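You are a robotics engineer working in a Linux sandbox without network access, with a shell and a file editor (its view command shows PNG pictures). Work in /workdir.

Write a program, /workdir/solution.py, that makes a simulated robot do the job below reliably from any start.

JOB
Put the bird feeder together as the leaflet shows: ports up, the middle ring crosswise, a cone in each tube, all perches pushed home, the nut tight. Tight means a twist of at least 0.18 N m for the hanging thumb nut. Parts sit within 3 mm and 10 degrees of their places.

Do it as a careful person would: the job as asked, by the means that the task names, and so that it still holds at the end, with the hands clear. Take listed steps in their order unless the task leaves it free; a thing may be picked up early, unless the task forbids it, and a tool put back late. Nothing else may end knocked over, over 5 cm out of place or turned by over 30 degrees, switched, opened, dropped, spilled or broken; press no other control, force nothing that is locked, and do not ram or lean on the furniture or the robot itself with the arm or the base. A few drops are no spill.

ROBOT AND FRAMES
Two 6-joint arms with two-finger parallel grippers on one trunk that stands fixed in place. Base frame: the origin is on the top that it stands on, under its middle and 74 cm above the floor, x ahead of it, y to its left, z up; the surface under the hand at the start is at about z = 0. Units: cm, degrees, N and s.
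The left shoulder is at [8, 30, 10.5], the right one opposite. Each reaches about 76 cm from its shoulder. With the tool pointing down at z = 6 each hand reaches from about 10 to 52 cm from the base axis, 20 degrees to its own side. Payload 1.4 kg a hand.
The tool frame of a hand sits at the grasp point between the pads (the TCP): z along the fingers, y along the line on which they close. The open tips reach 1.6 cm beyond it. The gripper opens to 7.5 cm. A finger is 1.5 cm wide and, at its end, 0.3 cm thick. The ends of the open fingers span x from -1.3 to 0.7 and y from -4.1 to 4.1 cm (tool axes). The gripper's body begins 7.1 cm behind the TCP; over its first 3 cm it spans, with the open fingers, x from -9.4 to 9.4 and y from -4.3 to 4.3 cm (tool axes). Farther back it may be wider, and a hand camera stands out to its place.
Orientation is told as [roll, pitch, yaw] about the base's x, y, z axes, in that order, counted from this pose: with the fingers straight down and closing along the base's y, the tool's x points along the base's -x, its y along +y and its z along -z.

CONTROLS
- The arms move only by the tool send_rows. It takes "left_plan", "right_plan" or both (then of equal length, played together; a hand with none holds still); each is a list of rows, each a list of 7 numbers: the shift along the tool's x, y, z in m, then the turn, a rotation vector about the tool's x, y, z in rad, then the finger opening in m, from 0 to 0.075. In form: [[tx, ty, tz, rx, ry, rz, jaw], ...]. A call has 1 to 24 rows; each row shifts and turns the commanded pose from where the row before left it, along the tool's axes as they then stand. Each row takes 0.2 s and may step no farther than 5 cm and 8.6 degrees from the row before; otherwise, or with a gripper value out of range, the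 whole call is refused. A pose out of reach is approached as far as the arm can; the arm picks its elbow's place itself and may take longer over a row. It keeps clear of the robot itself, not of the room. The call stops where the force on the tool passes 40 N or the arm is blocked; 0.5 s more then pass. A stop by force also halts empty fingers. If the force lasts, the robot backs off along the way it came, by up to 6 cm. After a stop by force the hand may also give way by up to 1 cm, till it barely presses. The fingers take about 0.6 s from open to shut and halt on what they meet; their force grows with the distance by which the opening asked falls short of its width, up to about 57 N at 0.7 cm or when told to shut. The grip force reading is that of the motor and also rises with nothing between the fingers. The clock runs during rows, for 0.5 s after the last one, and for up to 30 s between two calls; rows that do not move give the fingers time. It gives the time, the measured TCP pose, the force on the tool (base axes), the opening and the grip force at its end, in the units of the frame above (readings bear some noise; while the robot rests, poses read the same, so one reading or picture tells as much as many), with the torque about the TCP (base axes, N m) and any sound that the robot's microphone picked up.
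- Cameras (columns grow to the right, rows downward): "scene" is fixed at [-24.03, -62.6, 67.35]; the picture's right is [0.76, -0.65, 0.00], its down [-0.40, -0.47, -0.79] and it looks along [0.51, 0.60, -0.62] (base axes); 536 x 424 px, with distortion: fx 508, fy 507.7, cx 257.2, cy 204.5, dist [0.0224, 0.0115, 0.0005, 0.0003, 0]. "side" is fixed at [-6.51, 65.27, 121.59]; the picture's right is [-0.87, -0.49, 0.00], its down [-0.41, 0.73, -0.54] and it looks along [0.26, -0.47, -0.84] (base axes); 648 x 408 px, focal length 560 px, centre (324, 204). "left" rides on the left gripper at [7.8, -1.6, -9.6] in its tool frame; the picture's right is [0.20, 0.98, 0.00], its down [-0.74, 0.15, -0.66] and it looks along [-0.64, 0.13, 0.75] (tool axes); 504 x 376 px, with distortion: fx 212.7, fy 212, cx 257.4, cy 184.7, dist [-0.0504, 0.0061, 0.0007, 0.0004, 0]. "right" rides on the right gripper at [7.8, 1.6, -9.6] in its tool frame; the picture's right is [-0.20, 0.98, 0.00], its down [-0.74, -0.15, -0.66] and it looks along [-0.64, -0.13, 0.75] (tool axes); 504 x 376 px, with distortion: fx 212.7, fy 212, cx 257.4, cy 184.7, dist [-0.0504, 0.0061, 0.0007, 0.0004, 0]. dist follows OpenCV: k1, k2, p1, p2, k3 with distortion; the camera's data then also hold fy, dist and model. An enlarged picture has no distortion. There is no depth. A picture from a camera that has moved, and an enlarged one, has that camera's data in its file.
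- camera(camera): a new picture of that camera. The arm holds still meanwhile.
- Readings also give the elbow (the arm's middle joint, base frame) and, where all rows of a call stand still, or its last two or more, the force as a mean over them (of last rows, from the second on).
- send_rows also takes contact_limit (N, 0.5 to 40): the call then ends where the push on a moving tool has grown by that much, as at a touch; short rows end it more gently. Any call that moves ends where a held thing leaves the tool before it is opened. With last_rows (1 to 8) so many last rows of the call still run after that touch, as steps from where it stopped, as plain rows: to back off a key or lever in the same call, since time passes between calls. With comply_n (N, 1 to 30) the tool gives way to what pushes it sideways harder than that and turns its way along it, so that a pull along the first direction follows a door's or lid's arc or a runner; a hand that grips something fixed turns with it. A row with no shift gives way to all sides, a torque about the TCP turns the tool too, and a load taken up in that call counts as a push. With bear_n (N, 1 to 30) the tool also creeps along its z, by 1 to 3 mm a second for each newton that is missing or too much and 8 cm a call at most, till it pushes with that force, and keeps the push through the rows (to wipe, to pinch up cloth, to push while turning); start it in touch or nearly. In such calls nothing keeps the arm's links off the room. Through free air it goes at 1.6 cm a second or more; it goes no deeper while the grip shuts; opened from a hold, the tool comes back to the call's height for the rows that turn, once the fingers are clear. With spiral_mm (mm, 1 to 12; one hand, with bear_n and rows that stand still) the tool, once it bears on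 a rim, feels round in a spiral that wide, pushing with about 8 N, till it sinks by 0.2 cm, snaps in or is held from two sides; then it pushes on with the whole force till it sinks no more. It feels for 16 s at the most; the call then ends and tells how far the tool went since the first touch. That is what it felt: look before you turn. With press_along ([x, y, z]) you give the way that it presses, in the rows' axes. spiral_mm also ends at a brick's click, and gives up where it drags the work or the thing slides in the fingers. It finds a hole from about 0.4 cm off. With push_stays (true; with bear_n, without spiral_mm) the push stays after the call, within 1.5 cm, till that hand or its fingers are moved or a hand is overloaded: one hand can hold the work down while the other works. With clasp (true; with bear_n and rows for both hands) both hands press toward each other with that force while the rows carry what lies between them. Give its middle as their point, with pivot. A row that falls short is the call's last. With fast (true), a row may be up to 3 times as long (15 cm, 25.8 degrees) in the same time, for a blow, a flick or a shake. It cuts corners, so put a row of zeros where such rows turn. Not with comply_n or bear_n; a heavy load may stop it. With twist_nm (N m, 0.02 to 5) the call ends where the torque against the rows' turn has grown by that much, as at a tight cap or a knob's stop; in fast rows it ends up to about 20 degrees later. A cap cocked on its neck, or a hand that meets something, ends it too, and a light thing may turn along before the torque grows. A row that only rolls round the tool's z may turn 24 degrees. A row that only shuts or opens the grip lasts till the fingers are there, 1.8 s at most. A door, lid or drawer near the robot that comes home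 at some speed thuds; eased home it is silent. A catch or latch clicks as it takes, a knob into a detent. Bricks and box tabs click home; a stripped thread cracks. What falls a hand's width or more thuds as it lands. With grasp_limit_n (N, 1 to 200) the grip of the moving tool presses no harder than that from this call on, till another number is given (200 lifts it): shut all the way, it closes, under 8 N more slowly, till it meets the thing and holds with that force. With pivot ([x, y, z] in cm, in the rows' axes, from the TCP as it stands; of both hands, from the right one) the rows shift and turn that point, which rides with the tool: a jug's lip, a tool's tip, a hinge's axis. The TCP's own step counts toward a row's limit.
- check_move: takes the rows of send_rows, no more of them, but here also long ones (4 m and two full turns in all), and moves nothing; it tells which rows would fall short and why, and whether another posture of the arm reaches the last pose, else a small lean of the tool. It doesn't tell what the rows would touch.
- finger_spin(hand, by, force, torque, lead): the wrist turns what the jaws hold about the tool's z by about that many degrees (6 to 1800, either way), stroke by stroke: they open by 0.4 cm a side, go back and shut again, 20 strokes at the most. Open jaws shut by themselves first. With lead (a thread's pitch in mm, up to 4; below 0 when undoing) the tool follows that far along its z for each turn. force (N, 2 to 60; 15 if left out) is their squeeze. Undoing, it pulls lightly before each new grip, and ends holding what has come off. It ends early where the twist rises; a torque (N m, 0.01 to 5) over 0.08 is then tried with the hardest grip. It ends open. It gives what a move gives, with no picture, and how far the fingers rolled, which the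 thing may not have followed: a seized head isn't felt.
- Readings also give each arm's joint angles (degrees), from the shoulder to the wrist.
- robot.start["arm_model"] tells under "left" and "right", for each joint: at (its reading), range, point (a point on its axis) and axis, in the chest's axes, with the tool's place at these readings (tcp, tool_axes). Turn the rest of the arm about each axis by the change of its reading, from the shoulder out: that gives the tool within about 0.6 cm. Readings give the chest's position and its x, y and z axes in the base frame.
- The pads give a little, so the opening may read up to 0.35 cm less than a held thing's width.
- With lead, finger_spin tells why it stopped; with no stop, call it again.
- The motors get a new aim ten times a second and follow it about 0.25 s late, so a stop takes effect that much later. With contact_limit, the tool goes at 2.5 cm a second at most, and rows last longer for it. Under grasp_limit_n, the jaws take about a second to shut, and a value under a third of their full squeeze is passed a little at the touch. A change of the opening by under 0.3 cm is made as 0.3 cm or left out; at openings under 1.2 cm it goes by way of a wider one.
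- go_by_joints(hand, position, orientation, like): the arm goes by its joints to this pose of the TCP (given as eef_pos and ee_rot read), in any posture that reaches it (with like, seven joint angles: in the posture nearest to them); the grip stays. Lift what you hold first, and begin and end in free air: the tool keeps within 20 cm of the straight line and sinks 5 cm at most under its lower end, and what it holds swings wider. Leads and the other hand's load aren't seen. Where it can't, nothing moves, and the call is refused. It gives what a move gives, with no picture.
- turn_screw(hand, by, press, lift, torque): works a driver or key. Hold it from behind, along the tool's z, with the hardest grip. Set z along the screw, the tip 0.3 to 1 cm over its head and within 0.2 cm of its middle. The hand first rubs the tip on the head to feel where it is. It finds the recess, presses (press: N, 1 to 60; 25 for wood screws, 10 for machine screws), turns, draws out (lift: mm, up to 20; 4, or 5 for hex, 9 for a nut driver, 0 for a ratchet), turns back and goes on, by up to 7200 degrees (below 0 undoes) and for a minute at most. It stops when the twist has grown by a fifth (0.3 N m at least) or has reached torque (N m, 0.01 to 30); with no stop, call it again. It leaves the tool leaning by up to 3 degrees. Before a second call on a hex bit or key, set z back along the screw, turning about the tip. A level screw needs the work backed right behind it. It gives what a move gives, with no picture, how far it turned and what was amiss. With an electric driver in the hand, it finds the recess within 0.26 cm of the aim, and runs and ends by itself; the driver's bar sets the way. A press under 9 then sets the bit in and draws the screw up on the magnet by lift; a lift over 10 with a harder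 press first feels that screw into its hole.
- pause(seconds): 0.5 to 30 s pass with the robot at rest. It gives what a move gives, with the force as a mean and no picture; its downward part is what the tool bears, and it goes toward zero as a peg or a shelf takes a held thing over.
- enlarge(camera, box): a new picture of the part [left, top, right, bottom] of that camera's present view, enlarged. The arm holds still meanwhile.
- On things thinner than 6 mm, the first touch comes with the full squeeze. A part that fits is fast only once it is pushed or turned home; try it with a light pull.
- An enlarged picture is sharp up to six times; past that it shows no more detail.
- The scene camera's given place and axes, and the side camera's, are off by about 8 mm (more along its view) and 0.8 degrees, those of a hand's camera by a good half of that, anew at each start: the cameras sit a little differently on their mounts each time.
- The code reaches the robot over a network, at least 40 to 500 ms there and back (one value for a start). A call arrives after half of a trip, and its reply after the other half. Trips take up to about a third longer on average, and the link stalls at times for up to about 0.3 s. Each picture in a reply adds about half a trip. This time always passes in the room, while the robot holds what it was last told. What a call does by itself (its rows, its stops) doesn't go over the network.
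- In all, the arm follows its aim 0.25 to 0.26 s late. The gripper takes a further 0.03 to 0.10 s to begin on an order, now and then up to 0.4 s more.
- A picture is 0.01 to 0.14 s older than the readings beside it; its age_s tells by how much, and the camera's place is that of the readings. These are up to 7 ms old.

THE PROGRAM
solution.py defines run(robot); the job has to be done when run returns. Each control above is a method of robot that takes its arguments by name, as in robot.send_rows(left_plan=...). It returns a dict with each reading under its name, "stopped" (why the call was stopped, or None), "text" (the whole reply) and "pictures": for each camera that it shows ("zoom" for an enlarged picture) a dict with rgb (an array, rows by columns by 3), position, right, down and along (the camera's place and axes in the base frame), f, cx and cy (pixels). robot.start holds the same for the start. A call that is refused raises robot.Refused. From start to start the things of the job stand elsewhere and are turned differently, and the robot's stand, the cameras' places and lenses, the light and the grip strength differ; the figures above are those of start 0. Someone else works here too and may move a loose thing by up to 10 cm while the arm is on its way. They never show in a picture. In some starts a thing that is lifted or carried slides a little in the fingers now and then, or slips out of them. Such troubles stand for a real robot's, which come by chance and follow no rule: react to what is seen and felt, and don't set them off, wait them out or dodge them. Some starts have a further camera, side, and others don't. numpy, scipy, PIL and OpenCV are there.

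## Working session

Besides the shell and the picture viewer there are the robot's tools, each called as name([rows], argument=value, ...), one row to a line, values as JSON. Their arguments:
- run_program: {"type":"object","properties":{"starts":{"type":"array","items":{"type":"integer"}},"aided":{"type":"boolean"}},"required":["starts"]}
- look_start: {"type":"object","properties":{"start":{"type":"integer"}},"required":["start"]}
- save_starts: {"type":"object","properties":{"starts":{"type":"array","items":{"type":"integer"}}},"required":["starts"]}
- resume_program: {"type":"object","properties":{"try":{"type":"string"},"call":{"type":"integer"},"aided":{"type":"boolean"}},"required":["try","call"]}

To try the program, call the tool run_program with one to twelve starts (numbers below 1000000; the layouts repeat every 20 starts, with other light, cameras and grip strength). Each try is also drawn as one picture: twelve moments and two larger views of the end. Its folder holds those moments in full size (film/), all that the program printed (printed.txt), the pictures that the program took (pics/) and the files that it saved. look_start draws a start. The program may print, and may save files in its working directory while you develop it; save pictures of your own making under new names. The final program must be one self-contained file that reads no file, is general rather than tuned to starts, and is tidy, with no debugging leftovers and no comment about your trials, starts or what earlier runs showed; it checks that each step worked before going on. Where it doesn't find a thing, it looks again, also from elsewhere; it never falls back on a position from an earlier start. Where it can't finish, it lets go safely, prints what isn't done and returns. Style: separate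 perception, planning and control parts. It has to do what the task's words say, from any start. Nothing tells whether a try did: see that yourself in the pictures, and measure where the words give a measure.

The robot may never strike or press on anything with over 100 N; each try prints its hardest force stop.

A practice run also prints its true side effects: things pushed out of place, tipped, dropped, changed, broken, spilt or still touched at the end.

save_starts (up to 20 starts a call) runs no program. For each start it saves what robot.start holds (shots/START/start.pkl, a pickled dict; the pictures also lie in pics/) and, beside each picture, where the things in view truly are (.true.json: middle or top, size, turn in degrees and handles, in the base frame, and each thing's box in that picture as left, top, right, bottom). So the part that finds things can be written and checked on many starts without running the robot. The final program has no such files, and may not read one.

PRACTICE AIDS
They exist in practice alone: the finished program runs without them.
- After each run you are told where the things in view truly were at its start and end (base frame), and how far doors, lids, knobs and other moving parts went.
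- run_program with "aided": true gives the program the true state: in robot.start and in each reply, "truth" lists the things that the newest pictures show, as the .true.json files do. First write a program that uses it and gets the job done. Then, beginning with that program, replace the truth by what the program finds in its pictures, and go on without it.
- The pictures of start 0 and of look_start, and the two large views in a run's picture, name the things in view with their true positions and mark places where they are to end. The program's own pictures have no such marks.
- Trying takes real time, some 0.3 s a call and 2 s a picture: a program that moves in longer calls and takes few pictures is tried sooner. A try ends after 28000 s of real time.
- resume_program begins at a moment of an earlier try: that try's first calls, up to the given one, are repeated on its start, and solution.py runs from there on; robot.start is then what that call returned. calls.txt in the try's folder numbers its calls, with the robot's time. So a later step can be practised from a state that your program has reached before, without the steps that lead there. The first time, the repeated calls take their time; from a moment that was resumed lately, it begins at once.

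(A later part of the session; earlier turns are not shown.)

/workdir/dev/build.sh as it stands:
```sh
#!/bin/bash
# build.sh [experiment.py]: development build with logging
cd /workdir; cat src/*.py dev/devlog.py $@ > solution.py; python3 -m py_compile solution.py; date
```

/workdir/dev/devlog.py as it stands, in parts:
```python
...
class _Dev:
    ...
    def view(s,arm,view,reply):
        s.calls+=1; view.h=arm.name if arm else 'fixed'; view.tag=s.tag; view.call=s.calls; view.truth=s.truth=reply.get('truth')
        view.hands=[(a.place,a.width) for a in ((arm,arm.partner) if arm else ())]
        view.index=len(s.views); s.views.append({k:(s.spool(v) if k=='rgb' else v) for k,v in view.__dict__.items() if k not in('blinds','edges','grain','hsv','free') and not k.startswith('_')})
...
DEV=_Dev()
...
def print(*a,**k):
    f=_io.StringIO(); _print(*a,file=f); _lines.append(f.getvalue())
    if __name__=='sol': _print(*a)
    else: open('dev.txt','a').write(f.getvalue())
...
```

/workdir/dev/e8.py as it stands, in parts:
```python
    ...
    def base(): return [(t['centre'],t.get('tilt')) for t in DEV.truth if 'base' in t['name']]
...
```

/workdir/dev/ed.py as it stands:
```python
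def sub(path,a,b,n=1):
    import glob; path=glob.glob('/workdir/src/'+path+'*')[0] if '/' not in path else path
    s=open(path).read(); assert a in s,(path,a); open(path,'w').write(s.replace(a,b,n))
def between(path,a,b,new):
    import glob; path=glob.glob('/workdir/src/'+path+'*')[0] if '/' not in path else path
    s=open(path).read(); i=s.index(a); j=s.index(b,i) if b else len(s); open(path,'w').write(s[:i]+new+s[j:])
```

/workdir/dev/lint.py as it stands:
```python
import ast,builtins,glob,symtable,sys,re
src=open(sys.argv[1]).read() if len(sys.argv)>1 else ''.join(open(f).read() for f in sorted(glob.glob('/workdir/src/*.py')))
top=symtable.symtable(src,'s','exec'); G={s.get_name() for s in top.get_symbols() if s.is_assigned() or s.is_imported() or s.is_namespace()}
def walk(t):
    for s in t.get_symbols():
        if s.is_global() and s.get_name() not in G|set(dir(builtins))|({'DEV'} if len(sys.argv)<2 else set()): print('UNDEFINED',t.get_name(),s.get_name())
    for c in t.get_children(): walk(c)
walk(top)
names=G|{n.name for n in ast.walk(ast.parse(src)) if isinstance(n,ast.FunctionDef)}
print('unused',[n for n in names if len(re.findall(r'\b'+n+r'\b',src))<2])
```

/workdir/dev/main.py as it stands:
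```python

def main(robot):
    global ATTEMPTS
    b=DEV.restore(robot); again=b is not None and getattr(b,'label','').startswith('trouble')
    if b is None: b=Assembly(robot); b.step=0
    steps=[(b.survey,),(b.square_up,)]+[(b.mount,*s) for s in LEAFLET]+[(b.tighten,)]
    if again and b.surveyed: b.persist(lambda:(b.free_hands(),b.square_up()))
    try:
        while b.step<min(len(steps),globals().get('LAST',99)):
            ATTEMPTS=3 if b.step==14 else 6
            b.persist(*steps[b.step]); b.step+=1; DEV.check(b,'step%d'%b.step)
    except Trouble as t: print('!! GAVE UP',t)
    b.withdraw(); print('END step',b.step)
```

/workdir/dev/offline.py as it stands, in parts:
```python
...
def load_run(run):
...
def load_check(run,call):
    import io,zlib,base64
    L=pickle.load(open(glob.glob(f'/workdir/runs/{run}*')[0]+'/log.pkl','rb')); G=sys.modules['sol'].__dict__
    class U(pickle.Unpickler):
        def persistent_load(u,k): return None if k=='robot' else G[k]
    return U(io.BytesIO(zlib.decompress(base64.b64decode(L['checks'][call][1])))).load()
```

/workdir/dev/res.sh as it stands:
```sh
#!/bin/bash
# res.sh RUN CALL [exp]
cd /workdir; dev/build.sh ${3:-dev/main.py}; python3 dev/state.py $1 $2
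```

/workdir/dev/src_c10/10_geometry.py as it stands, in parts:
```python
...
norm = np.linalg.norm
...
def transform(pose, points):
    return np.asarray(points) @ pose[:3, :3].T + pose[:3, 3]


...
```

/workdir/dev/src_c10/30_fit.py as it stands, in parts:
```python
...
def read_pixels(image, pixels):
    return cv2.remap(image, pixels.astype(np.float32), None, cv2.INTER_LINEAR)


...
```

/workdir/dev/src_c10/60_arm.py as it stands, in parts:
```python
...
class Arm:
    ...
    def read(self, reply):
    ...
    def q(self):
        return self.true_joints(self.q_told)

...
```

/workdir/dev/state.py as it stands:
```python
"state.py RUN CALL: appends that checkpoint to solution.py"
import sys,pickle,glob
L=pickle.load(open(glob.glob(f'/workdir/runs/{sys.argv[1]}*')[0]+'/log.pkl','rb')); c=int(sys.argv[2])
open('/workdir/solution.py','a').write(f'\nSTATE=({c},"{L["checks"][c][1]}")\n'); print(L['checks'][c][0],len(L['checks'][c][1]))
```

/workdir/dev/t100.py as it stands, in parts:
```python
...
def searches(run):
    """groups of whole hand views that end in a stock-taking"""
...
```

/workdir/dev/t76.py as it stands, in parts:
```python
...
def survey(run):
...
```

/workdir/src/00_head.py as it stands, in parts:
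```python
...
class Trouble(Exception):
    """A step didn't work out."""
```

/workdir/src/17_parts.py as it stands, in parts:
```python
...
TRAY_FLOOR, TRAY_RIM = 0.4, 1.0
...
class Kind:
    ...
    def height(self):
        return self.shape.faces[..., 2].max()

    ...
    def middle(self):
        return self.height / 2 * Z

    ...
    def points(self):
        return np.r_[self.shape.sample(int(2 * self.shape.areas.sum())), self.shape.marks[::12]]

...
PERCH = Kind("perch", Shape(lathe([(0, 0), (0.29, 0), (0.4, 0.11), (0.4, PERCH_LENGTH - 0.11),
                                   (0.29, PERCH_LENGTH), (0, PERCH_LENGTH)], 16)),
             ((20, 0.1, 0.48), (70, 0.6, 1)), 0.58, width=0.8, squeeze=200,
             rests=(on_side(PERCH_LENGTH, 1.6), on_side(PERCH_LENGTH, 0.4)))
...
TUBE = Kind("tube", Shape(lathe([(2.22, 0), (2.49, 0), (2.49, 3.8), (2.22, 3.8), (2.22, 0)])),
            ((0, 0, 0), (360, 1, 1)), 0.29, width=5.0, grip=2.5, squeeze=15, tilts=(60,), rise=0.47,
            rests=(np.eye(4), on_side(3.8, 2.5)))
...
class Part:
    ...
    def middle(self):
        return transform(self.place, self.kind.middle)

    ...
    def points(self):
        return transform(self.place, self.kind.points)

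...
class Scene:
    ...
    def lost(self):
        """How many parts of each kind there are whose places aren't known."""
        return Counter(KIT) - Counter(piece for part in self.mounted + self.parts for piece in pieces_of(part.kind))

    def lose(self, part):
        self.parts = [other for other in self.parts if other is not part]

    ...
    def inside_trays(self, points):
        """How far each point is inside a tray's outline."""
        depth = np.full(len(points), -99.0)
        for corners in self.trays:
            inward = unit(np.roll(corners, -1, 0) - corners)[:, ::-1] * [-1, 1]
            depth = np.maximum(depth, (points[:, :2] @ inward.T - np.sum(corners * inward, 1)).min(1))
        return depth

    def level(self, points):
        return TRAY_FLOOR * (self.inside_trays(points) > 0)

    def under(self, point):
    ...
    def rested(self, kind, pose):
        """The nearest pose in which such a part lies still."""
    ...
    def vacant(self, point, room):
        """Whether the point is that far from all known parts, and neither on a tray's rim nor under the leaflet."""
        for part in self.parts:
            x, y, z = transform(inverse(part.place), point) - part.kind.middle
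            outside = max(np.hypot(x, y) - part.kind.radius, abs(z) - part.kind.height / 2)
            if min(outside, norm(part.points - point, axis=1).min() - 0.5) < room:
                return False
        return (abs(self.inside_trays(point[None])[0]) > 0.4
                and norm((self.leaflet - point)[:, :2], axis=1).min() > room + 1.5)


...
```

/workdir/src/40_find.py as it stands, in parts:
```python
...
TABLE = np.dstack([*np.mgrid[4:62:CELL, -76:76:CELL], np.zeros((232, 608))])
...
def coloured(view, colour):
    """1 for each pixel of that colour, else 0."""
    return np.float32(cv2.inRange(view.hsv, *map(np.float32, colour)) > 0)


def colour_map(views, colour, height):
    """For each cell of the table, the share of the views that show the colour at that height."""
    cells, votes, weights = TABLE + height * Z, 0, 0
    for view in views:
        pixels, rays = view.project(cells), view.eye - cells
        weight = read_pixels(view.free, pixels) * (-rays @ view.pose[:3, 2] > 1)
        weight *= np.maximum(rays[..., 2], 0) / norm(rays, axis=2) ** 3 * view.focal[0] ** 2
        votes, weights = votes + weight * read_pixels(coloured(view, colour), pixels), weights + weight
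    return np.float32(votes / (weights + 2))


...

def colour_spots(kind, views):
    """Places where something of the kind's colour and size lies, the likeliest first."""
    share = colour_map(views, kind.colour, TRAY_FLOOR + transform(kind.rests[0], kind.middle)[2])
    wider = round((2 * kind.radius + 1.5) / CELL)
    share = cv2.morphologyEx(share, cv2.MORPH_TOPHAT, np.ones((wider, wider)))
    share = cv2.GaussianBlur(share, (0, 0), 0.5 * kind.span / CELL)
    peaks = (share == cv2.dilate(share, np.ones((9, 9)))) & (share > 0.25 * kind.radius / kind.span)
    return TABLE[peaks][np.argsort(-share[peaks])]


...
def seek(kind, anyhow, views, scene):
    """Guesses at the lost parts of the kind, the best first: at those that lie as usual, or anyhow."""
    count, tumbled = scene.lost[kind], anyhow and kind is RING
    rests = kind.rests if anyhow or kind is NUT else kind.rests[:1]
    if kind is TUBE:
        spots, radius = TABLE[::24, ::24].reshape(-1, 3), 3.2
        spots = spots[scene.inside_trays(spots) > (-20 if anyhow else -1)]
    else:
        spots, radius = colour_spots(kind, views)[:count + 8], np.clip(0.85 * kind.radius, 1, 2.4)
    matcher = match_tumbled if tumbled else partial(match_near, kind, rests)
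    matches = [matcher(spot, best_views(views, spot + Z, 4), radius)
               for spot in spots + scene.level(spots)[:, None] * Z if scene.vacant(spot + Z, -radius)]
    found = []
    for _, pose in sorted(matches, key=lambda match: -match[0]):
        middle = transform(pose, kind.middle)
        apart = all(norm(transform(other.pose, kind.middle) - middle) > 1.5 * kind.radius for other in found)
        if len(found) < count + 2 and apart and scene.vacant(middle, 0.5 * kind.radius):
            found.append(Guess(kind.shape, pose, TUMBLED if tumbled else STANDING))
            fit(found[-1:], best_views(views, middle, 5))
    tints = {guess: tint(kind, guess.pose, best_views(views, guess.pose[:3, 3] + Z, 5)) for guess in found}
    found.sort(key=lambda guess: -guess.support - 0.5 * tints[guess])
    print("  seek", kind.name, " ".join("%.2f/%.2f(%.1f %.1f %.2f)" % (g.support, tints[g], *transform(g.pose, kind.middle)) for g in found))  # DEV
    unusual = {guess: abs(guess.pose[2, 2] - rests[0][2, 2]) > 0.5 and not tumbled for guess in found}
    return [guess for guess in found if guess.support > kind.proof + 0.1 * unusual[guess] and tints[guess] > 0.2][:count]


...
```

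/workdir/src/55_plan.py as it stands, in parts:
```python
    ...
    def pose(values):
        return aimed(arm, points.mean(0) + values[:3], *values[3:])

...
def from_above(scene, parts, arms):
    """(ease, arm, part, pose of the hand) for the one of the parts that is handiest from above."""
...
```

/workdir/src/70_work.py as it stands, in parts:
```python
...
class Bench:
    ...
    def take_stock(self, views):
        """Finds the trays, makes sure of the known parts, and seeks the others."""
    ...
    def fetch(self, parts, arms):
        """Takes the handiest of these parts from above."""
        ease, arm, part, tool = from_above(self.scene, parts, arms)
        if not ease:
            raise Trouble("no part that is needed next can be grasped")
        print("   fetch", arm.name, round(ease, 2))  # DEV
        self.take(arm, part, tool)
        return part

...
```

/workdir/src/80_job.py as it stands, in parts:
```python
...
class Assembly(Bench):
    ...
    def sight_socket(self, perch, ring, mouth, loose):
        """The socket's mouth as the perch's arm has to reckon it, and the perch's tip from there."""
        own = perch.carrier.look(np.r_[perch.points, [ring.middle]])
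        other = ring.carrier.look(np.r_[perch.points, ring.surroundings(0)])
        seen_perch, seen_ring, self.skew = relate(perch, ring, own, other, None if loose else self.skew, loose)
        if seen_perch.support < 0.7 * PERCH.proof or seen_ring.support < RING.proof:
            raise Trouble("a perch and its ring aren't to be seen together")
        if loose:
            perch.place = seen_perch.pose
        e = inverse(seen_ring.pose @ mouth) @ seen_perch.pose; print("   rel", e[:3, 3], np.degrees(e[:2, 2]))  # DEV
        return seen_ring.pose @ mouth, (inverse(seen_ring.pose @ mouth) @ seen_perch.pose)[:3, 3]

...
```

View /workdir/dev/m.png

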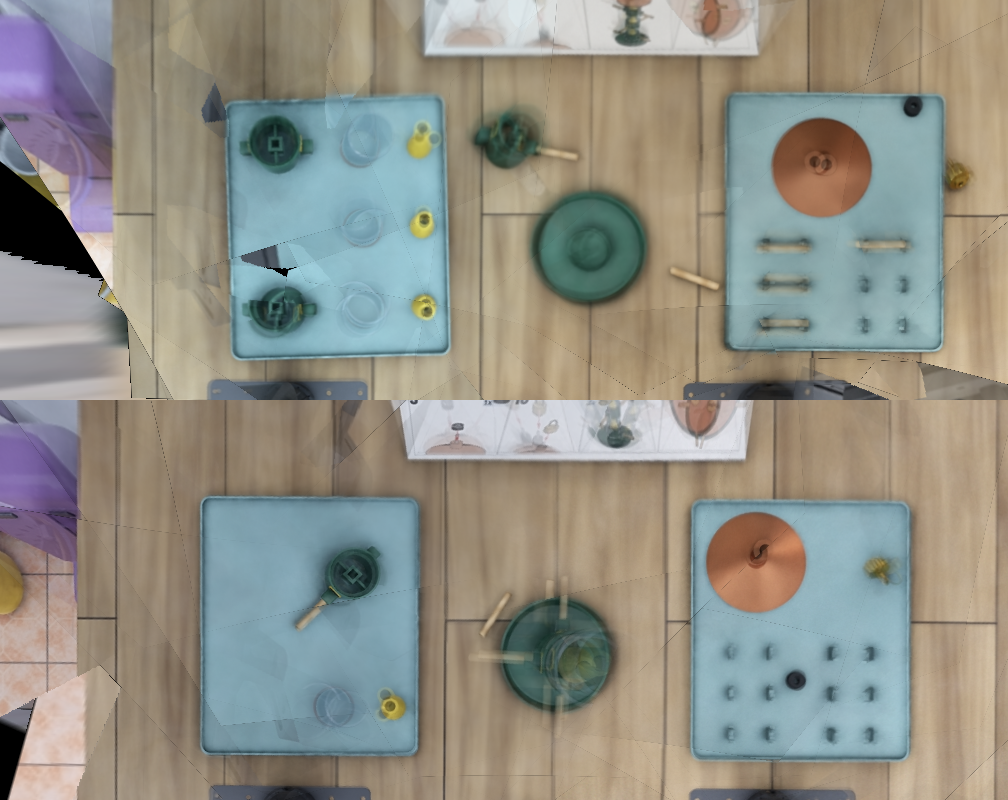

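```bash
cd /workdir/dev; PYTHONPATH=. python3 - <<'E'
from ed import *
sub('40','''def colour_map(views, colour, height):
    """For each cell of the table, the share of the views that show the colour at that height."""''','''def striped(view, colour):
    """The same for narrow stripes alone that are paler than their ground, as a perch is on the wooden table."""
    red = cv2.blur(np.log1p(np.float32(view.rgb[..., 0])), (3, 3))
    return coloured(view, colour) * (cv2.morphologyEx(red, cv2.MORPH_TOPHAT, np.ones((11, 11))) > 0.2)


def colour_map(views, colour, height, marked=coloured):
    """For each cell of the table, the share of the views that show the colour at that height."""''')
sub('40','read_pixels(coloured(view, colour), pixels), weights','read_pixels(marked(view, colour), pixels), weights')
sub('40','''def colour_spots(kind, views):
    """Places where something of the kind's colour and size lies, the likeliest first."""
    share = colour_map(views, kind.colour, TRAY_FLOOR + transform(kind.rests[0], kind.middle)[2])
''','''def colour_spots(kind, rest, views):
    """Places where something of the kind's colour and size lies in that way, the likeliest first."""
    marked = striped if rest is PERCH.rests[-1] else coloured
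    share = colour_map(views, kind.colour, TRAY_FLOOR + transform(rest, kind.middle)[2], marked)
''')
sub('40','colour_spots(kind, views)[:count + 8]','colour_spots(kind, rests[-1], views)[:count + 8]')
E
cat > t105.py <<'E'
from t100 import *
for run,c0,p in (('027_start82',545,(22.3,-21.1)),('030_start115',None,(31.2,4.5))):
    job=load_check(run,c0) if c0 else load_check(run,[int(x) for x in re.findall(r'== call (\d+) trouble',open(f'../runs/{run}/dev.txt').read())][-1]); sc=job.scene
    keep=[q for q in sc.parts if not(q.kind is PERCH and q.middle[2]<1.5)]
    for c,V in searches(run)[-5:]:
        sc.parts=list(keep); print(run,c,[k.name for k in sc.lost.elements()],[round(norm(s[:2]-p),1) for s in colour_spots(PERCH,PERCH.rests[-1],V)][:14])
        seek(PERCH,False,V,sc)
        for g in seek(PERCH,True,V,sc):
            part=Part(PERCH,sc.rested(PERCH,g.pose)); sc.parts.append(part); print('   ->',part.middle,from_above(sc,[part],job.arms[:1])[0],from_above(sc,[part],job.arms[1:])[0])
E
python3 -u t105.py 2>&1 | sed 's/np.float64//g'
```

```text
027_start82 521 ['perch'] [(0.6), (23.7), (24.4), (12.8), (12.2), (33.7), (10.9), (34.8), (26.9), (32.1), (45.0), (21.8), (43.3), (36.2)]
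  seek perch 0.34/0.00(5.0 -36.1 1.46) 0.27/0.00(3.9 39.1 1.61) 0.16/0.00(33.9 57.2 1.59)
  seek perch 0.63/0.84(38.8 -3.8 0.13) 0.54/0.69(23.2 -21.0 0.48) 0.33/0.21(4.5 -39.8 0.39)
Traceback (most recent call last):
  File "/workdir/dev/t105.py", line 9, in <module>
    part=Part(PERCH,sc.rested(PERCH,g.pose)); sc.parts.append(part); print('   ->',part.middle,from_above(sc,[part],job.arms[:1])[0],from_above(sc,[part],job.arms[1:])[0])
                                                                                               ~~~~~~~~~~^^^^^^^^^^^^^^^^^^^^^^^^
  File "/workdir/src/55_plan.py", line 210, in from_above
    space = Space(arm, scene, without=[part], partner=[])
  File "/workdir/src/50_space.py", line 80, in __init__
    if scene.base in parts and scene.unchecked:
                               ^^^^^^^^^^^^^^^
AttributeError: 'Scene' object has no attribute 'unchecked'
```

```bash
cd /workdir/dev; PYTHONPATH=. python3 - <<'E'
from ed import *
sub('17','(70, 0.6, 1)), 0.58,','(70, 0.6, 1)), 0.45,')
sub('80','seen_perch.support < 0.7 * PERCH.proof','seen_perch.support < 0.9 * PERCH.proof')
sub('17','''        return TRAY_FLOOR * (self.inside_trays(points) > 0)
''','''        """How high the ground is under each point; the base's dish has a floor like a tray's."""
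        in_dish = np.abs(norm(points[:, :2] - self.base.pose[:2, 3], axis=1) - 4.7) < 1.8
        return TRAY_FLOOR * (in_dish | (self.inside_trays(points) > 0))
''')
sub('17','''            if min(outside, norm(part.points - point, axis=1).min() - 0.5) < room:
                return False
''','''            distances = norm(part.points - point, axis=1)[part.points[:, 2] > 0.55]
            if (outside < room and part is not self.base) or np.any(distances < room + 0.5):
                return False
''')
sub('40','''        spots = spots[scene.inside_trays(spots) > (-20 if anyhow else -1)]
    else:
        spots, radius = colour_spots(kind, rests[-1], views)[:count + 8], np.clip(0.85 * kind.radius, 1, 2.4)
''','''    else:
        spots, radius = colour_spots(kind, rests[-1], views)[:count + 12], np.clip(0.85 * kind.radius, 1, 2.4)
    if kind in (TUBE, PERCH):
        spots = spots[scene.inside_trays(spots) > (-20 if anyhow else -1)]
''')
sub('40','scene.vacant(middle, 0.5 * kind.radius)','scene.vacant(middle, 0.25 + 0.35 * kind.radius)')
sub('70','''        if not ease:
            raise Trouble("no part that''','''        if not ease:
            for part in parts:
                self.scene.lose(part)
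            raise Trouble("no part that''')
E
sed -i "s/^    keep=/    sc.__dict__.setdefault('unchecked',None)\n    keep=/" t105.py; python3 -u t105.py 2>&1 | sed 's/np.float64//g'
```

```text
027_start82 521 ['perch'] [(0.6), (23.7), (24.4), (12.8), (12.2), (33.7), (10.9), (34.8), (26.9), (32.1), (45.0), (21.8), (43.3), (36.2)]
  seek perch 
  seek perch 0.58/0.96(5.4 19.4 0.57) 0.54/0.69(23.2 -21.0 0.48) 0.44/0.71(3.4 6.1 1.69)
   -> [ 5.41 19.42  0.4 ] 0.0 0.0
030_start115 1754 ['perch'] [(0.7), (21.8), (20.8), (8.4), (75.5), (81.8), (63.5), (59.1), (49.6), (17.5), (12.9), (40.9), (50.7), (35.8)]
  seek perch 0.69/0.52(30.9 25.8 1.70)
  seek perch 0.61/0.96(31.3 4.0 0.48) 0.44/0.75(13.1 51.6 1.59) 0.00/0.00(11.4 59.8 0.40)
   -> [31.32  4.04  0.4 ] 0.0 0.1510735634953754
030_start115 1877 ['perch'] [(20.8), (22.0), (0.7), (8.1), (49.6), (14.0), (5.4), (60.0), (29.0), (60.5), (20.2), (54.0), (33.8), (15.4)]
  seek perch 0.69/0.59(30.9 25.7 1.69)
  seek perch 0.59/1.00(31.3 4.0 0.41) 0.69/0.59(30.9 25.7 1.69) 0.46/0.97(29.9 9.7 0.29)
   -> [31.31  4.04  0.4 ] 0.0 0.15913858199005676
030_start115 1998 ['perch'] [(1.2), (20.9), (13.9), (50.5), (21.5), (17.3), (82.4), (8.3), (58.0), (22.6), (59.5), (49.9), (14.3), (40.9)]
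  seek perch 0.69/0.64(30.9 25.7 1.51)
  seek perch 0.56/0.92(31.3 3.9 0.55) 0.69/0.64(30.9 25.7 1.51) 0.29/0.79(24.6 53.6 0.36)
   -> [31.25  3.93  0.4 ] 0.0 0.10995098367864127
030_start115 2213 ['perch'] [(76.8), (23.0), (20.7), (1.2), (69.3), (14.0), (8.1), (26.4), (68.8), (42.5), (71.8), (72.8), (49.4), (22.8)]
  seek perch 0.54/0.65(30.6 27.7 1.69)
  seek perch 0.74/0.60(31.5 26.8 1.65) 0.47/0.99(31.0 4.2 0.49) 0.81/0.00(14.3 -64.1 1.59)
   -> [31.5  26.81  2.  ] 0.7903832436743916 0.12140195905773042
030_start115 2331 ['perch'] [(20.5), (79.4), (1.0), (14.3), (22.8), (20.3), (65.2), (80.8), (8.4), (74.2), (5.4), (49.4), (57.7), (49.6)]
  seek perch 0.57/0.47(31.6 26.8 1.79)
  seek perch 0.57/0.97(31.2 4.0 0.29) 0.40/1.00(7.2 56.5 0.42) 0.59/0.00(10.2 -65.1 1.53)
   -> [31.16  4.05  0.4 ] 0.0 0.10403997941071859
```

```bash
cd /workdir/dev; PYTHONPATH=. python3 - <<'E'
from ed import *
sub('40','''(share > 0.25 * kind.radius / kind.span)
''','''(share > 0.25 * kind.radius / kind.span)
    peaks &= TABLE[..., 0] > 9          # nothing can be grasped nearer to the robot
''')
E
python3 -u t105.py 2>&1 | sed 's/np.float64//g' | head -4; cat > t106.py <<'E'
# offline stock-taking on first surveys, against truth
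from t76 import *
import sol
sol.print=lambda *a,**k:None
for run in sorted(r.split('/')[-1] for p in sys.argv[1:] for r in glob.glob(f'/workdir/runs/{p}')):
    try: job,V=survey(run)
    except Exception as e: print(run,'skip',type(e)); continue
    sc=job.scene; old=list(sc.parts); sc.parts=sc.parts[:1]; t=time.time(); job.take_stock(V)
    d=[(p.kind.name,round(float(min([norm(p.middle-o.middle) for o in old if o.kind is p.kind]+[99])),1)) for p in sc.parts]
    print(run,'lost',[k.name for k in sc.lost.elements()],[x for x in d if x[1]>.35],'%.0fs'%(time.time()-t)); sol.DEV.fits=[]
E
(timeout 550 python3 -u t106.py '029*' > o1.txt 2>&1 &); timeout 550 python3 -u t106.py '030*'; cat o1.txt
```

```text
027_start82 521 ['perch'] [(0.6), (23.7), (24.4), (12.8), (12.2), (33.7), (10.9), (34.8), (21.8), (36.2), (34.5), (38.8), (78.3), (37.2)]
  seek perch 
  seek perch 0.63/0.84(38.8 -3.8 0.13) 0.54/0.69(23.2 -21.0 0.48) 0.35/0.07(41.1 11.6 1.89)
   -> [38.77 -3.77  0.4 ] 0.0 0.14183773842921277
030_start106 lost [] [('ring', 10.0)] 14s
030_start107 lost [] [('nut', 0.4)] 13s
030_start109 lost [] [] 14s
030_start110 lost [] [('perch', 5.0)] 15s
030_start111 lost [] [] 14s
030_start113 lost [] [] 12s
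030_start115 lost [] [] 12s
030_start116 lost [] [] 12s
030_start118 lost [] [('perch', 0.4), ('nut', 99.0)] 12s
030_start120 lost [] [] 12s
030_start121 lost [] [] 14s
030_start122 lost [] [] 12s
029_start101 lost [] [('perch', 0.6), ('washer', 0.6)] 13s
029_start102 lost [] [] 13s
029_start103 lost [] [] 12s
029_start105 lost ['nut'] [] 14s
029_start92 lost [] [] 13s
029_start93 lost [] [] 14s
029_start94 lost [] [] 13s
029_start95 skip <class 'FileNotFoundError'>
029_start96 skip <class 'FileNotFoundError'>
029_start97 lost [] [] 13s
029_start98 lost [] [] 11s
029_start99 lost [] [('nut', 0.6)] 14s
```

```bash
cd /workdir/dev; python3 lint.py; ./res.sh 030_start120 200; echo "LAST=3" >> ../solution.py
```

```text
unused []
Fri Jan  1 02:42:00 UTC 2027
trouble 59816
```

resume_program(try="030_start120", call=200, aided=true)

```text
start 120: the program ran to its end; ended at 782 s after 444 calls; force stops 0; side effects: none; picture: runs/035_start120/film.png
truly, at the start (base frame, cm): bird feeder base middle [31.0, -3.0, 12.4], turned -90.0 degrees; port ring middle [44.1, 35.0, 1.9], turned -90.0 degrees; yellow seed cone middle [44.1, 17.4, 1.7], turned -90.0 degrees; clear seed tube middle [44.1, 24.8, 2.3], turned -90.0 degrees; wooden perch middle [30.4, -27.3, 2.0], turned -90.0 degrees; wooden perch middle [30.4, -39.7, 2.0], turned -90.0 degrees; port ring middle [34.1, 35.0, 1.9], turned -90.0 degrees; yellow seed cone middle [34.1, 17.4, 1.7], turned -90.0 degrees; clear seed tube middle [34.1, 24.8, 2.3], turned -90.0 degrees; wooden perch middle [25.4, -27.3, 2.0], turned -90.0 degrees; wooden perch middle [25.4, -39.7, 2.0], turned -90.0 degrees; port ring middle [24.1, 35.0, 1.9], turned -90.0 degrees; yellow seed cone middle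 [24.1, 17.4, 1.7], turned -90.0 degrees; clear seed tube middle [24.1, 24.8, 2.3], turned -90.0 degrees; wooden perch middle [20.4, -27.3, 2.0], turned -90.0 degrees; wooden perch middle [20.4, -39.7, 2.0], turned -90.0 degrees
truly, at the end (base frame, cm): bird feeder base middle [30.9, -2.9, 12.4], turned -90.0 degrees; port ring middle [31.0, -3.0, 3.5], turned 0.0 degrees; yellow seed cone middle [44.1, 17.4, 1.7], turned -90.0 degrees; clear seed tube middle [44.1, 24.8, 2.3], turned -90.0 degrees; wooden perch middle [24.9, -3.0, 3.0], turned -180.0 degrees; wooden perch middle [30.2, -39.7, 2.0], turned -90.0 degrees; port ring middle [47.1, 0.6, 1.5], turned -139.0 degrees; yellow seed cone middle [34.1, 17.4, 1.7], turned -90.0 degrees; clear seed tube middle [34.1, 24.6, 2.3], turned -92.0 degrees; wooden perch middle [25.2, -27.3, 2.0], turned -90.0 degrees; wooden perch middle [25.2, -39.5, 2.0], turned -90.0 degrees; port ring middle [24.1, 35.0, 1.9], turned -90.0 degrees; yellow seed cone middle [24.1, 17.4, 1.7], turned -90.0 degrees; clear seed tube middle [24.1, 24.8, 2.3], turned -90.0 degrees; wooden perch middle [37.0, -3.0, 3.0], turned 179.0 degrees; wooden perch middle [20.2, -39.7, 2.0], turned -90.0 degrees
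== call 626 step3 t=760 real 1024
 ' base', [30.9, -2.9, 12.4], -90.0, 0), (' ring', [31.0, -3.0, 3.5], 0.0, 0)]
== call 626 step3 t=760 real 1024
END step 3
real 1048 cpu 133 calls 644 pics 158
```

```bash
cd /workdir; grep -v 'relate\|lying [cntpw]\|lying roof' runs/035_start120/dev.txt | cut -c1-170 | head -90
```

```text
   held perch [-0.17  0.08  0.22  1.4   1.67  0.99] 0.79/0.61 0.69
   down 0.5 -2.6 [-0.    0.06 -0.16]
   down 0.25 -1.5 [ 0.08 -0.01 -0.07]
   down 0.05 -1.8 [ 0.08  0.1  -0.14]
   down -0.1 -2.0 [ 0.1   0.09 -0.08]
   climb lookout [0.7 0.7 0.7 0.7] [  6.   1.  -2. -35.  14. -21.  11.  26.]
   climb lookout [0.7 0.7 0.7 0.7] [ -5.   1.  -8.  12.  60.  11. -21.  25.]
   climb lookout [0.69 0.7  0.69 0.69] [  1.  -4.   3. -12.  42.   8.  -8.  26.]
   climb lookout [0.7 0.7 0.7 0.7] [-3. -5. -6. 37. 39. 12. -4. 28.]
   stack [ 0.02  0.09  0.13  0.2  -0.33  0.04] 0.65
   yaw [31.34 -2.26  0.13] 0.65 [(-44, 0.52), (1, 0.81), (1, 0.81), (1, 0.81), (2, 0.81), (27, 0.56)]
   lying ring [-0.04 -0.03  0.07 -0.02 -0.05 -0.37] 0.61/0.90
   lying ring [-0.07 -0.04  0.07  0.1  -0.02  2.82] 0.50/0.96
  seek ring 0.19/0.76(41.5 31.2 1.94)
  seek ring 0.57/0.94(40.6 31.3 3.27) 0.26/0.59(31.4 3.7 3.59)
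   perch? 0.03 0.0
   perch? 0.13 0.0
   lost []
   climb lookout [0.66 0.54 0.6  0.5 ] [  7.   6.   2.  78.   0.  17. -27.  27.]
   ring [40.71 31.29  3.33] [0.52 0.85 0.  ] [-0.74  0.45  0.51] 0.61
   ring [40.83 31.22  3.29] [ 0.52  0.85 -0.  ] [-0.74  0.45  0.5 ] 0.53
   ring [40.71 31.29  3.32] [0.52 0.85 0.  ] [-0.74  0.45  0.51] 0.61
   ring [40.71 31.28  3.32] [-0.52 -0.86 -0.  ] [-0.68  0.41  0.62] 0.42
   ring [40.71 31.27  3.36] [-0.52 -0.86 -0.  ] [-0.74  0.45  0.5 ] 0.42
   ring [40.7  31.28  3.37] [-0.52 -0.86 -0.  ] [-0.74  0.45  0.5 ] 0.42
   perch? 0.12 0.0
   perch? 0.02 0.0
   fetch left 0.5
   lying ring [-0.01  0.03 -0.04  0.02  0.08  0.27] 0.59/0.95
   held ring [-0.05  0.02 -0.09 -0.12 -0.03 -0.38] 0.70/0.89 5.61
   climb spare_place [2.29 2.29 2.18 2.13] [47.  1. 62. 30.]
   held ring [-0.01  0.    0.01 -0.03 -0.03  0.08] 0.69/0.62 5.61
   down 0.5 -0.6 [ 0.01  0.01 -0.03]
   down 0.25 0.9 [ 0.13 -0.05 -0.01]
   down 0.05 0.9 [ 0.21 -0.08  0.16]
   down -0.1 1.4 [ 0.19 -0.21  0.29]
   climb lookout [0.67 0.57 0.52 0.59] [  4.  -0.   7.  60.   8.  25. -27.  22.]
   climb lookout [0.46 0.52 0.55 0.5 ] [  6.  -5.   7. -44.  25. -13.  31.  25.]
   ring [47.28  1.52  1.65] [-0. -0.  1.] [0.75 0.67 0.  ] 0.64
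   ring [47.28  1.52  1.65] [-0. -0.  1.] [0.75 0.67 0.  ] 0.64
   ring [47.28  1.52  1.65] [-0. -0.  1.] [0.75 0.67 0.  ] 0.64
   ring [47.26  1.52  1.7 ] [ 0.01  0.01 -1.  ] [0.75 0.67 0.01] 0.52
   ring [47.26  1.52  1.7 ] [ 0.01  0.01 -1.  ] [0.75 0.66 0.01] 0.52
   ring [47.26  1.52  1.7 ] [ 0.01  0.01 -1.  ] [0.75 0.66 0.01] 0.52
   perch? 0.07 0.76
   perch? 0.06 0.53
   fetch left 0.84
   lying ring [ 0.    0.18  0.07 -0.09 -0.12  0.16] 0.66/0.94
   held ring [ 0.06  0.01 -0.01  0.29  0.46 -0.31] 0.66/0.87 5.68
   fetch right 0.27
   held perch [-0.14  0.08  0.15  1.22 -1.65  0.32] 0.89/0.55 0.69
   climb meeting [ 0.67 -0.01  0.61  0.23] [ 41.  28.  22.  -1.  32. -97. 160.]
   held ring [-0.   -0.   -0.   -0.13 -0.27 -0.05] 0.62/0.81 5.61
   rel [-0.24 -0.35  1.43] [1.36 0.62]
   rel [-0.11 -0.05  0.78] [-0.02 -0.2 ]
   rel [-0.07  0.02 -0.37] [-0.24  0.37]
   most 25
   climb lookout [0.7  0.7  0.66 0.7 ] [ -5.  -5.   3. -35.  78.   7.  36.  21.]
   depth 0.68 0.82 1.43
   fetch right 0.27
   held perch [-0.05  0.05 -0.07  0.2   0.04  0.82] 0.84/0.50 0.69
   climb meeting [0.74 0.83 0.68 0.49] [ 47.  15.  16. -49.  56. -21.   4.]
   held ring [-0.01 -0.01  0.03  0.09 -0.7   5.27] 0.61/0.38 5.61
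   rel [-0.02 -0.3   1.42] [ 0.08 -0.3 ]
   rel [ 0.07  0.12 -0.2 ] [-0.89  0.97]
   most 25
   climb lookout [0.7 0.7 0.7 0.7] [  4.  -6.  -7.  38.  73. -13.  18.  25.]
   depth 0.62 0.7 1.43
   ways 21 0.88 right 1
   climb staging_place [1.06 0.93 0.72 0.93] [ 23.   9. -23. 283.]
   held ring [ 0.01  0.02 -0.01 -0.43  0.04 -0.55] 0.67/0.50 5.61
   down 0.5 -0.1 [-0.01 -0.11 -0.02]
   down 0.25 -0.6 [-0.09 -0.08  0.03]
   down 0.05 4.3 [-0.04 -0.08  0.06]
   down -0.1 10.3 [-0.06 -0.07  0.16]
   climb lookout [0.7  0.66 0.65 0.69] [  5.   2.   7.  67.   0.  14. -31.  19.]
   climb lookout [0.5  0.51 0.48 0.48] [  0.  -2.   7. -56.  34.   7. -39.  19.]
   ring [22.57  8.7   1.54] [-0.01  0.01  1.  ] [0.94 0.34 0.  ] 0.66
   ring [22.57  8.7   1.54] [-0.01  0.01  1.  ] [0.94 0.34 0.  ] 0.66
   ring [22.57  8.7   1.54] [-0.01  0.01  1.  ] [0.94 0.34 0.  ] 0.66
   ring [22.59  8.71  1.56] [ 0.02 -0.   -1.  ] [0.94 0.34 0.01] 0.56
   ring [22.59  8.71  1.56] [ 0.02 -0.   -1.  ] [0.94 0.34 0.01] 0.56
   ring [22.59  8.71  1.56] [ 0.02 -0.   -1.  ] [0.94 0.34 0.01] 0.56
   perch? 0.76 0.7
   perch? 0.7 0.63
   ways 18 0.88 right 1
   handiest left 0.62 1
   lying ring [ 0.1  -0.03  0.15 -0.13 -0.23  0.23] 0.67/0.75
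   held ring [ 0.02  0.01  0.01 -0.82  0.75 -0.54] 0.64/0.56 5.64
   climb lookout [0.7 0.7 0.7 0.7] [  6.  -7.  -6.  -0.  50.  -2. -31.  32.]
```

```bash
cd /workdir; cp -r src dev/src_c11a; for r in 107 110 111 113 118 121 122; do echo "==== $r"; grep -v 'relate\|climb lookout\|TRUE' runs/030_start$r/dev.txt | grep -B4 '^!!' | grep -v 'no ring to\|seek\|lost\|^--' | cut -c1-190 | head -26; done
```

```text
==== 107
== call 736 step7 t=1215 real 2850
   ways 38 0.99 right 48
   handiest left 0.8 -60
   lying tube [-0.77 -1.3  -0.28  0.06  0.06  0.2 ] 0.24/0.99
!! 745 the tube isn't where it was
   handiest left 0.79 -54
   lying tube [ 0.3   0.02  0.08 -0.01 -0.15 -0.98] 0.63/0.99
   held tube [ 0.1   0.07 -0.17 -1.02  0.59 -1.06] 0.73/0.99 4.87
   stack [-0.52 -1.33 -0.15  0.11  0.02 -9.  ] 0.19
!! 927 the base isn't where it was
   down 0.25 4.4 [-0.01  0.04 -0.07]
   down 0.05 5.9 [0.03 0.01 0.  ]
   down -0.1 6.4 [0.12 0.08 0.13]
   [960] right stopped in row 2 (right hand): the arm was blocked; the commanded pose is now the measured one
!! 960 the right arm was stopped: stopped in row 2 (right hand): the arm was blocked; the commanded pose is now the measured one
==== 110
   rel [0.09 0.04 0.93] [-0.41 -0.04]
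   rel [-0.    0.04 -0.44] [-0.12 -0.65]
   most 25
   depth 0.72 0.7 1.47
!! 893 no part that is needed next can be grasped
==== 111
   ASTRAY 745 left [-0.38  0.35 -0.73  1.74  1.89  0.75]
   ASTRAY 746 left [-0.57  0.34 -0.62  0.96  2.44  1.17]
   ASTRAY 747 left [-0.5   0.25 -0.43  1.01  2.46  0.7 ]
   width 0.0
!! 750 the fingers missed the tube
==== 113
   lying perch [ 0.04 -0.01  0.06  0.02 -0.    0.31] 0.95/0.83
   held perch [ 0.08 -0.06 -0.54  0.76  3.18 -0.5 ] 0.79/0.42 0.68
   climb meeting [0.66 0.38 0.71 0.67] [ 45. -14.  13.  49.  84. -73.  16.]
   climb sidestep [1.6  1.53 1.54 1.44] [-0. -0. -0. -0.  0. -0.]
!! 205 no free way for the left arm
   lying perch [-0.01 -0.01  0.05  0.02  0.    0.39] 0.95/0.89
   held perch [ 0.09 -0.06 -0.33  0.18  1.98 -0.26] 0.81/0.47 0.68
   climb meeting [0.7  0.58 0.32 0.51] [ 32. -22.  11.  36.  78. -62.   6.]
   climb sidestep [1.65 1.74 1.5  1.62] [-0. -0. -0. -0.  0. -0.]
!! 281 no free way for the left arm
   ways 15 0.92 left -48
   handiest left 0.92 -48
   lying tube [-0.5   0.7   0.07 -0.04 -0.12 -0.98] 0.30/0.99
   width 0.0
!! 655 the fingers missed the tube
==== 118
   ways 153 0.99 right 48
   handiest right 0.8 48
   lying nut [-0.43  0.25 -0.37  0.    0.    0.27] 0.74/0.60
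   [1454] right stopped in row 4 (right hand): the held thing left the tool; the commanded pose is now the measured one
!! 1456 the right arm was stopped: stopped in row 4 (right hand): the held thing left the tool; the commanded pose is now the measured one
   stack [-0.03 -0.38 -0.32  0.08 -0.18 -0.07] 0.52
   held nut [-0.   -0.    0.    0.06  0.04  0.21] 0.73/0.45 2.67
   palm 5.54
   rel [ 0.24 -0.52 26.27] [-0.15 -0.19]
!! 1647 the nut and the rod aren't to be seen together
== call 1647 trouble t=2372 real 5047
   [1652] right heard: thud | stopped in row 8 (right hand): the held thing left the tool; the commanded pose is now the measured one
!! 1653 the right arm was stopped: stopped in row 8 (right hand): the held thing left the tool; the commanded pose is now the measured one
   fetch left 0.2
   climb sidestep [1.69 1.53 1.58 1.62] [-0.  0. -0. -0. -0.  0.]
   climb sidestep [1.83 1.78 1.78 1.93] [ 0.  0. -0. -0.  0.  0.]
   [1867] left left hand out of reach, approached as far as the arm can: row 3 (row 3: the arm would meet the other arm; short by 0.5 cm and 0.0 degrees)
!! 1867 the left arm was stopped: out of reach
==== 121
   lying ring [-0.03 -0.06 -0.06  0.06 -0.14 -0.33] 0.63/0.69
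   held ring [-0.03  0.01 -0.03 -0.32 -0.18 -0.  ] 0.56/0.55 5.64
   climb sidestep [1.75 1.79 1.77 1.79] [ 0. -0. -0. -0.  0. -0.]
   [734] left stopped in row 3 (left hand): the held thing left the tool; the commanded pose is now the measured one
!! 735 the left arm was stopped: stopped in row 3 (left hand): the held thing left the tool; the commanded pose is now the measured one
   held nut [0.1  0.01 0.12 0.22 1.25 0.42] 0.73/0.73 2.65
   down 0.5 -1.2 [-0.09 -0.11 -0.06]
   down 0.25 7.4 [-0.05 -0.14  0.15]
   [1635] left left hand out of reach, approached as far as the arm can: row 2 (row 2: the arm can't take that pose from this posture; short by 0.7 cm and 2.0 degrees)
!! 1635 the left arm was stopped: out of reach
==== 122
== call 464 step4 t=616 real 1573
   ways 35 0.99 left -60
   handiest left 0.81 -60
   lying tube [-0.72 -1.56 -0.06 -0.09  0.08 -1.77] 0.24/0.99
!! 473 the tube isn't where it was
   climb sidestep [1.72 1.72 1.69 1.65] [-0. -0. -0.  0.  0.  0.]
   lying ring [0.07 0.06 0.24 0.27 0.01 0.06] 0.61/0.55
   held ring [ 0.04 -0.07  0.16  0.95  1.32  0.87] 0.53/0.52 5.48
   [1239] right heard: thud | stopped in row 1 (right hand): the held thing left the tool; the commanded pose is now the measured one
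!! 1240 the right arm was stopped: stopped in row 1 (right hand): the held thing left the tool; the commanded pose is now the measured one
!! 3684 no perch to be found
== call 3684 trouble t=4558 real 7515
!! GAVE UP no perch to be found
```

```bash
cd /workdir; for k in tube ring cone perch roof washer nut; do echo -n "$k: "; cat runs/029*/dev.txt runs/030*/dev.txt | grep -v climb | grep -A1 'handiest\|fetch' | grep "lying $k" | awk '{print substr($NF,1,4)}' | sort -n | head -14 | tr '\n' ' '; echo; done; cd dev; cat > t107.py <<'E'
from offline import *
L=load_run(sys.argv[1]); a,b=map(int,sys.argv[2].split('-'))
for m in L['moves']:
    if a<=m['call']<=b:
        d=m['d']; h=m['h']; print(m['call'],h,m['pose'][:3,3],np.degrees(m['q']).round(),'F',d[h+'_force'],'w',d[h+'_gripper_width'],[(t['centre'],t['tilt']) for t in d.get('truth') or [] if 'base' in t['name']],d['stopped'])
E
python3 t107.py 030_start107 920-962; python3 t107.py 030_start121 1630-1637
```

```text
tube: 0.23 0.24 0.24 0.28 0.30 0.31 0.58 0.59 0.59 0.60 0.60 0.61 0.61 0.61 
ring: 0.51 0.54 0.57 0.58 0.59 0.59 0.59 0.60 0.60 0.60 0.60 0.60 0.60 0.61 
cone: 0.78 0.79 0.80 0.81 0.81 0.81 0.81 0.81 0.81 0.82 0.82 0.82 0.82 0.82 
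perch: 0.10 0.80 0.85 0.89 0.91 0.92 0.92 0.93 0.93 0.93 0.93 0.93 0.93 0.93 
roof: 0.66 0.77 0.77 0.77 0.78 0.78 0.78 0.79 0.79 0.80 0.81 0.81 0.81 0.82 
washer: 0.58 0.61 0.65 0.71 0.72 0.72 0.75 0.75 0.75 0.75 0.76 0.77 0.78 0.79 
nut: 0.34 0.50 0.57 0.57 0.59 0.61 0.61 0.66 0.67 0.67 0.68 0.68 0.69 0.69 
920 right [ 30.22 -19.98  21.05] [ 29.  -5.  89.  80. 105.  17.] F [2.3, 1.7, 3.3] w 7.46 [([31.2, -3.3, 12.4], 0)] None
922 right [ 24.67 -18.57  23.53] [ 43. -20.  96.  79. 112.  25.] F [0.9, 1.5, 3.7] w 7.46 [([31.2, -3.3, 12.4], 0)] None
924 right [ 19.13 -17.22  23.56] [ 60. -35. 106.  77. 117.  36.] F [0.9, -0.3, 4.0] w 7.46 [([31.2, -3.3, 12.4], 0)] None
925 right [ 15.01 -17.29  22.54] [ 78. -50. 116.  74. 123.  47.] F [-2.9, 0.7, 1.5] w 7.46 [([31.2, -3.3, 12.4], 0)] None
926 right [ 11.91 -17.2   20.83] [ 94. -66. 127.  70. 127.  56.] F [0.8, -0.1, 2.1] w 7.46 [([31.2, -3.3, 12.4], 0)] None
929 left [24.76  0.93 31.23] [ 54. -15.  91.  47.  87.   4.] F [2.1, -2.9, 2.7] w 4.79 [([31.2, -3.3, 12.4], 0)] None
931 left [32.35  5.8  24.88] [ 45. -14. 103.  38. 102.  20.] F [-2.1, 1.5, -3.9] w 4.79 [([31.2, -3.3, 12.4], 0)] None
933 left [37.58 13.12 19.05] [ 36. -14. 116.  29. 117.  34.] F [0.3, -1.3, 1.9] w 4.79 [([31.2, -3.3, 12.4], 0)] None
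934 left [37.37 28.12  8.49] [ 23. -11. 138.  16. 140.  44.] F [1.7, -2.2, 2.1] w 4.79 [([31.2, -3.3, 12.4], 0)] None
936 left [37.69 28.14  4.8 ] [ 23.  -4. 140.  10. 141.  49.] F [-1.2, 1.9, -2.9] w 4.79 [([31.2, -3.3, 12.4], 0)] None
937 left [37.66 28.18  4.53] [ 23.  -3. 140.  10. 141.  49.] F [1.3, -1.6, 0.6] w 4.79 [([31.2, -3.3, 12.4], 0)] None
938 left [37.65 28.23  4.27] [ 23.  -3. 141.   9. 141.  49.] F [-0.4, -0.1, 1.5] w 4.79 [([31.2, -3.3, 12.4], 0)] None
939 left [37.68 28.2   4.15] [ 23.  -3. 141.   8. 141.  49.] F [-1.0, -0.3, 3.0] w 4.79 [([31.2, -3.3, 12.4], 0)] None
940 left [37.77 28.27  4.12] [ 23.  -3. 141.   8. 142.  49.] F [-2.4, 1.9, 3.5] w 4.79 [([31.2, -3.3, 12.4], 0)] None
941 left [37.77 28.28  4.17] [ 23.  -3. 141.   8. 142.  49.] F [0.5, 0.5, 0.4] w 6.79 [([31.2, -3.3, 12.4], 0)] None
942 left [37.65 28.16  8.47] [ 23.  -8. 134.  20. 141.  49.] F [-0.5, 0.4, -2.2] w 6.79 [([31.2, -3.3, 12.4], 0)] None
943 right [ 11.8  -17.09  20.88] [ 95. -66. 127.  70. 126.  56.] F [-0.6, 0.7, 0.4] w 7.46 [([31.2, -3.3, 12.4], 0)] None
944 left [35.16 21.78 11.67] [ 31. -12. 125.  34. 125.  18.] F [0.2, 1.1, -3.2] w 7.49 [([31.2, -3.3, 12.4], 0)] None
946 left [31.35 16.67 16.01] [ 39. -15. 115.  48. 108. -14.] F [0.7, -0.4, -2.4] w 7.49 [([31.2, -3.3, 12.4], 0)] None
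948 left [26.18 12.46 20.83] [ 47. -19. 105.  63.  91. -45.] F [0.9, 0.6, -2.6] w 7.49 [([31.2, -3.3, 12.4], 0)] None
953 left [25.45  8.29 20.57] [ 52. -11.  98.  62.  96. -14.] F [0.5, 2.2, -0.8] w 7.49 [([31.2, -3.3, 12.4], 0)] None
955 left [24.59  2.98 20.09] [ 58.  -2.  91.  62. 101.  17.] F [-2.0, 3.2, -2.4] w 7.49 [([31.2, -3.3, 12.4], 0)] None
959 right [ 13.17 -13.85  19.85] [ 84. -56. 128.  61. 120.  46.] F [2.8, -0.6, -1.6] w 7.46 [([31.2, -3.3, 12.4], 0)] None
960 right [ 15.76 -12.18  17.37] [ 73. -46. 129.  55. 114.  38.] F [2.2, -1.7, -2.2] w 7.46 [([31.2, -3.3, 12.4], 0)] stopped in row 2 (right hand): the arm was blocked; the commanded pose is now the measured one
961 left [24.61  2.96 20.11] [ 58.  -2.  91.  62. 101.  17.] F [0.5, 0.4, 0.2] w 7.49 [([31.2, -3.3, 12.4], 0)] None
962 right [ 15.81 -12.17  17.44] [ 74. -46. 129.  55. 115.  39.] F [1.6, -0.7, -1.0] w 7.46 [([31.2, -3.3, 12.4], 0)] None
1630 left [25.69 31.63 28.83] [ -5. -77. 144.  30.  76. -90.] F [0.2, -1.8, -3.6] w 7.48 [([31.1, -8.1, 12.4], 0)] None
1631 left [22.86 30.98 26.9 ] [  8. -77. 136.  42.  90. -53.] F [1.7, -0.3, -1.8] w 7.48 [([31.1, -8.1, 12.4], 0)] None
1632 left [19.3  30.43 26.02] [  7. -76. 128.  54.  93. -20.] F [0.8, -0.4, -2.3] w 7.48 [([31.1, -8.1, 12.4], 0)] None
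1633 left [17.3  28.4  25.16] [ 23. -74. 124.  63. 106.  14.] F [0.3, 0.0, -3.1] w 7.48 [([31.1, -8.1, 12.4], 0)] None
1634 left [15.69 26.92 25.45] [ 32. -72. 119.  71. 112.  46.] F [-0.1, 0.0, -2.2] w 7.48 [([31.1, -8.1, 12.4], 0)] None
1635 left [15.07 24.44 22.64] [ 24. -68. 122.  73.  97.  41.] F [-0.9, 0.5, -1.3] w 7.48 [([31.1, -8.1, 12.4], 0)] None
1636 left [15.16 24.43 22.66] [ 27. -68. 122.  73.  99.  43.] F [-0.5, 0.0, -2.6] w 7.48 [([31.1, -8.1, 12.4], 0)] None
1637 right [23.97 14.96  7.54] [ 69.  45.  53.  69. 100.  46.] F [-0.3, -4.7, -2.5] w 7.51 [([31.1, -8.1, 12.4], 0)] None
```

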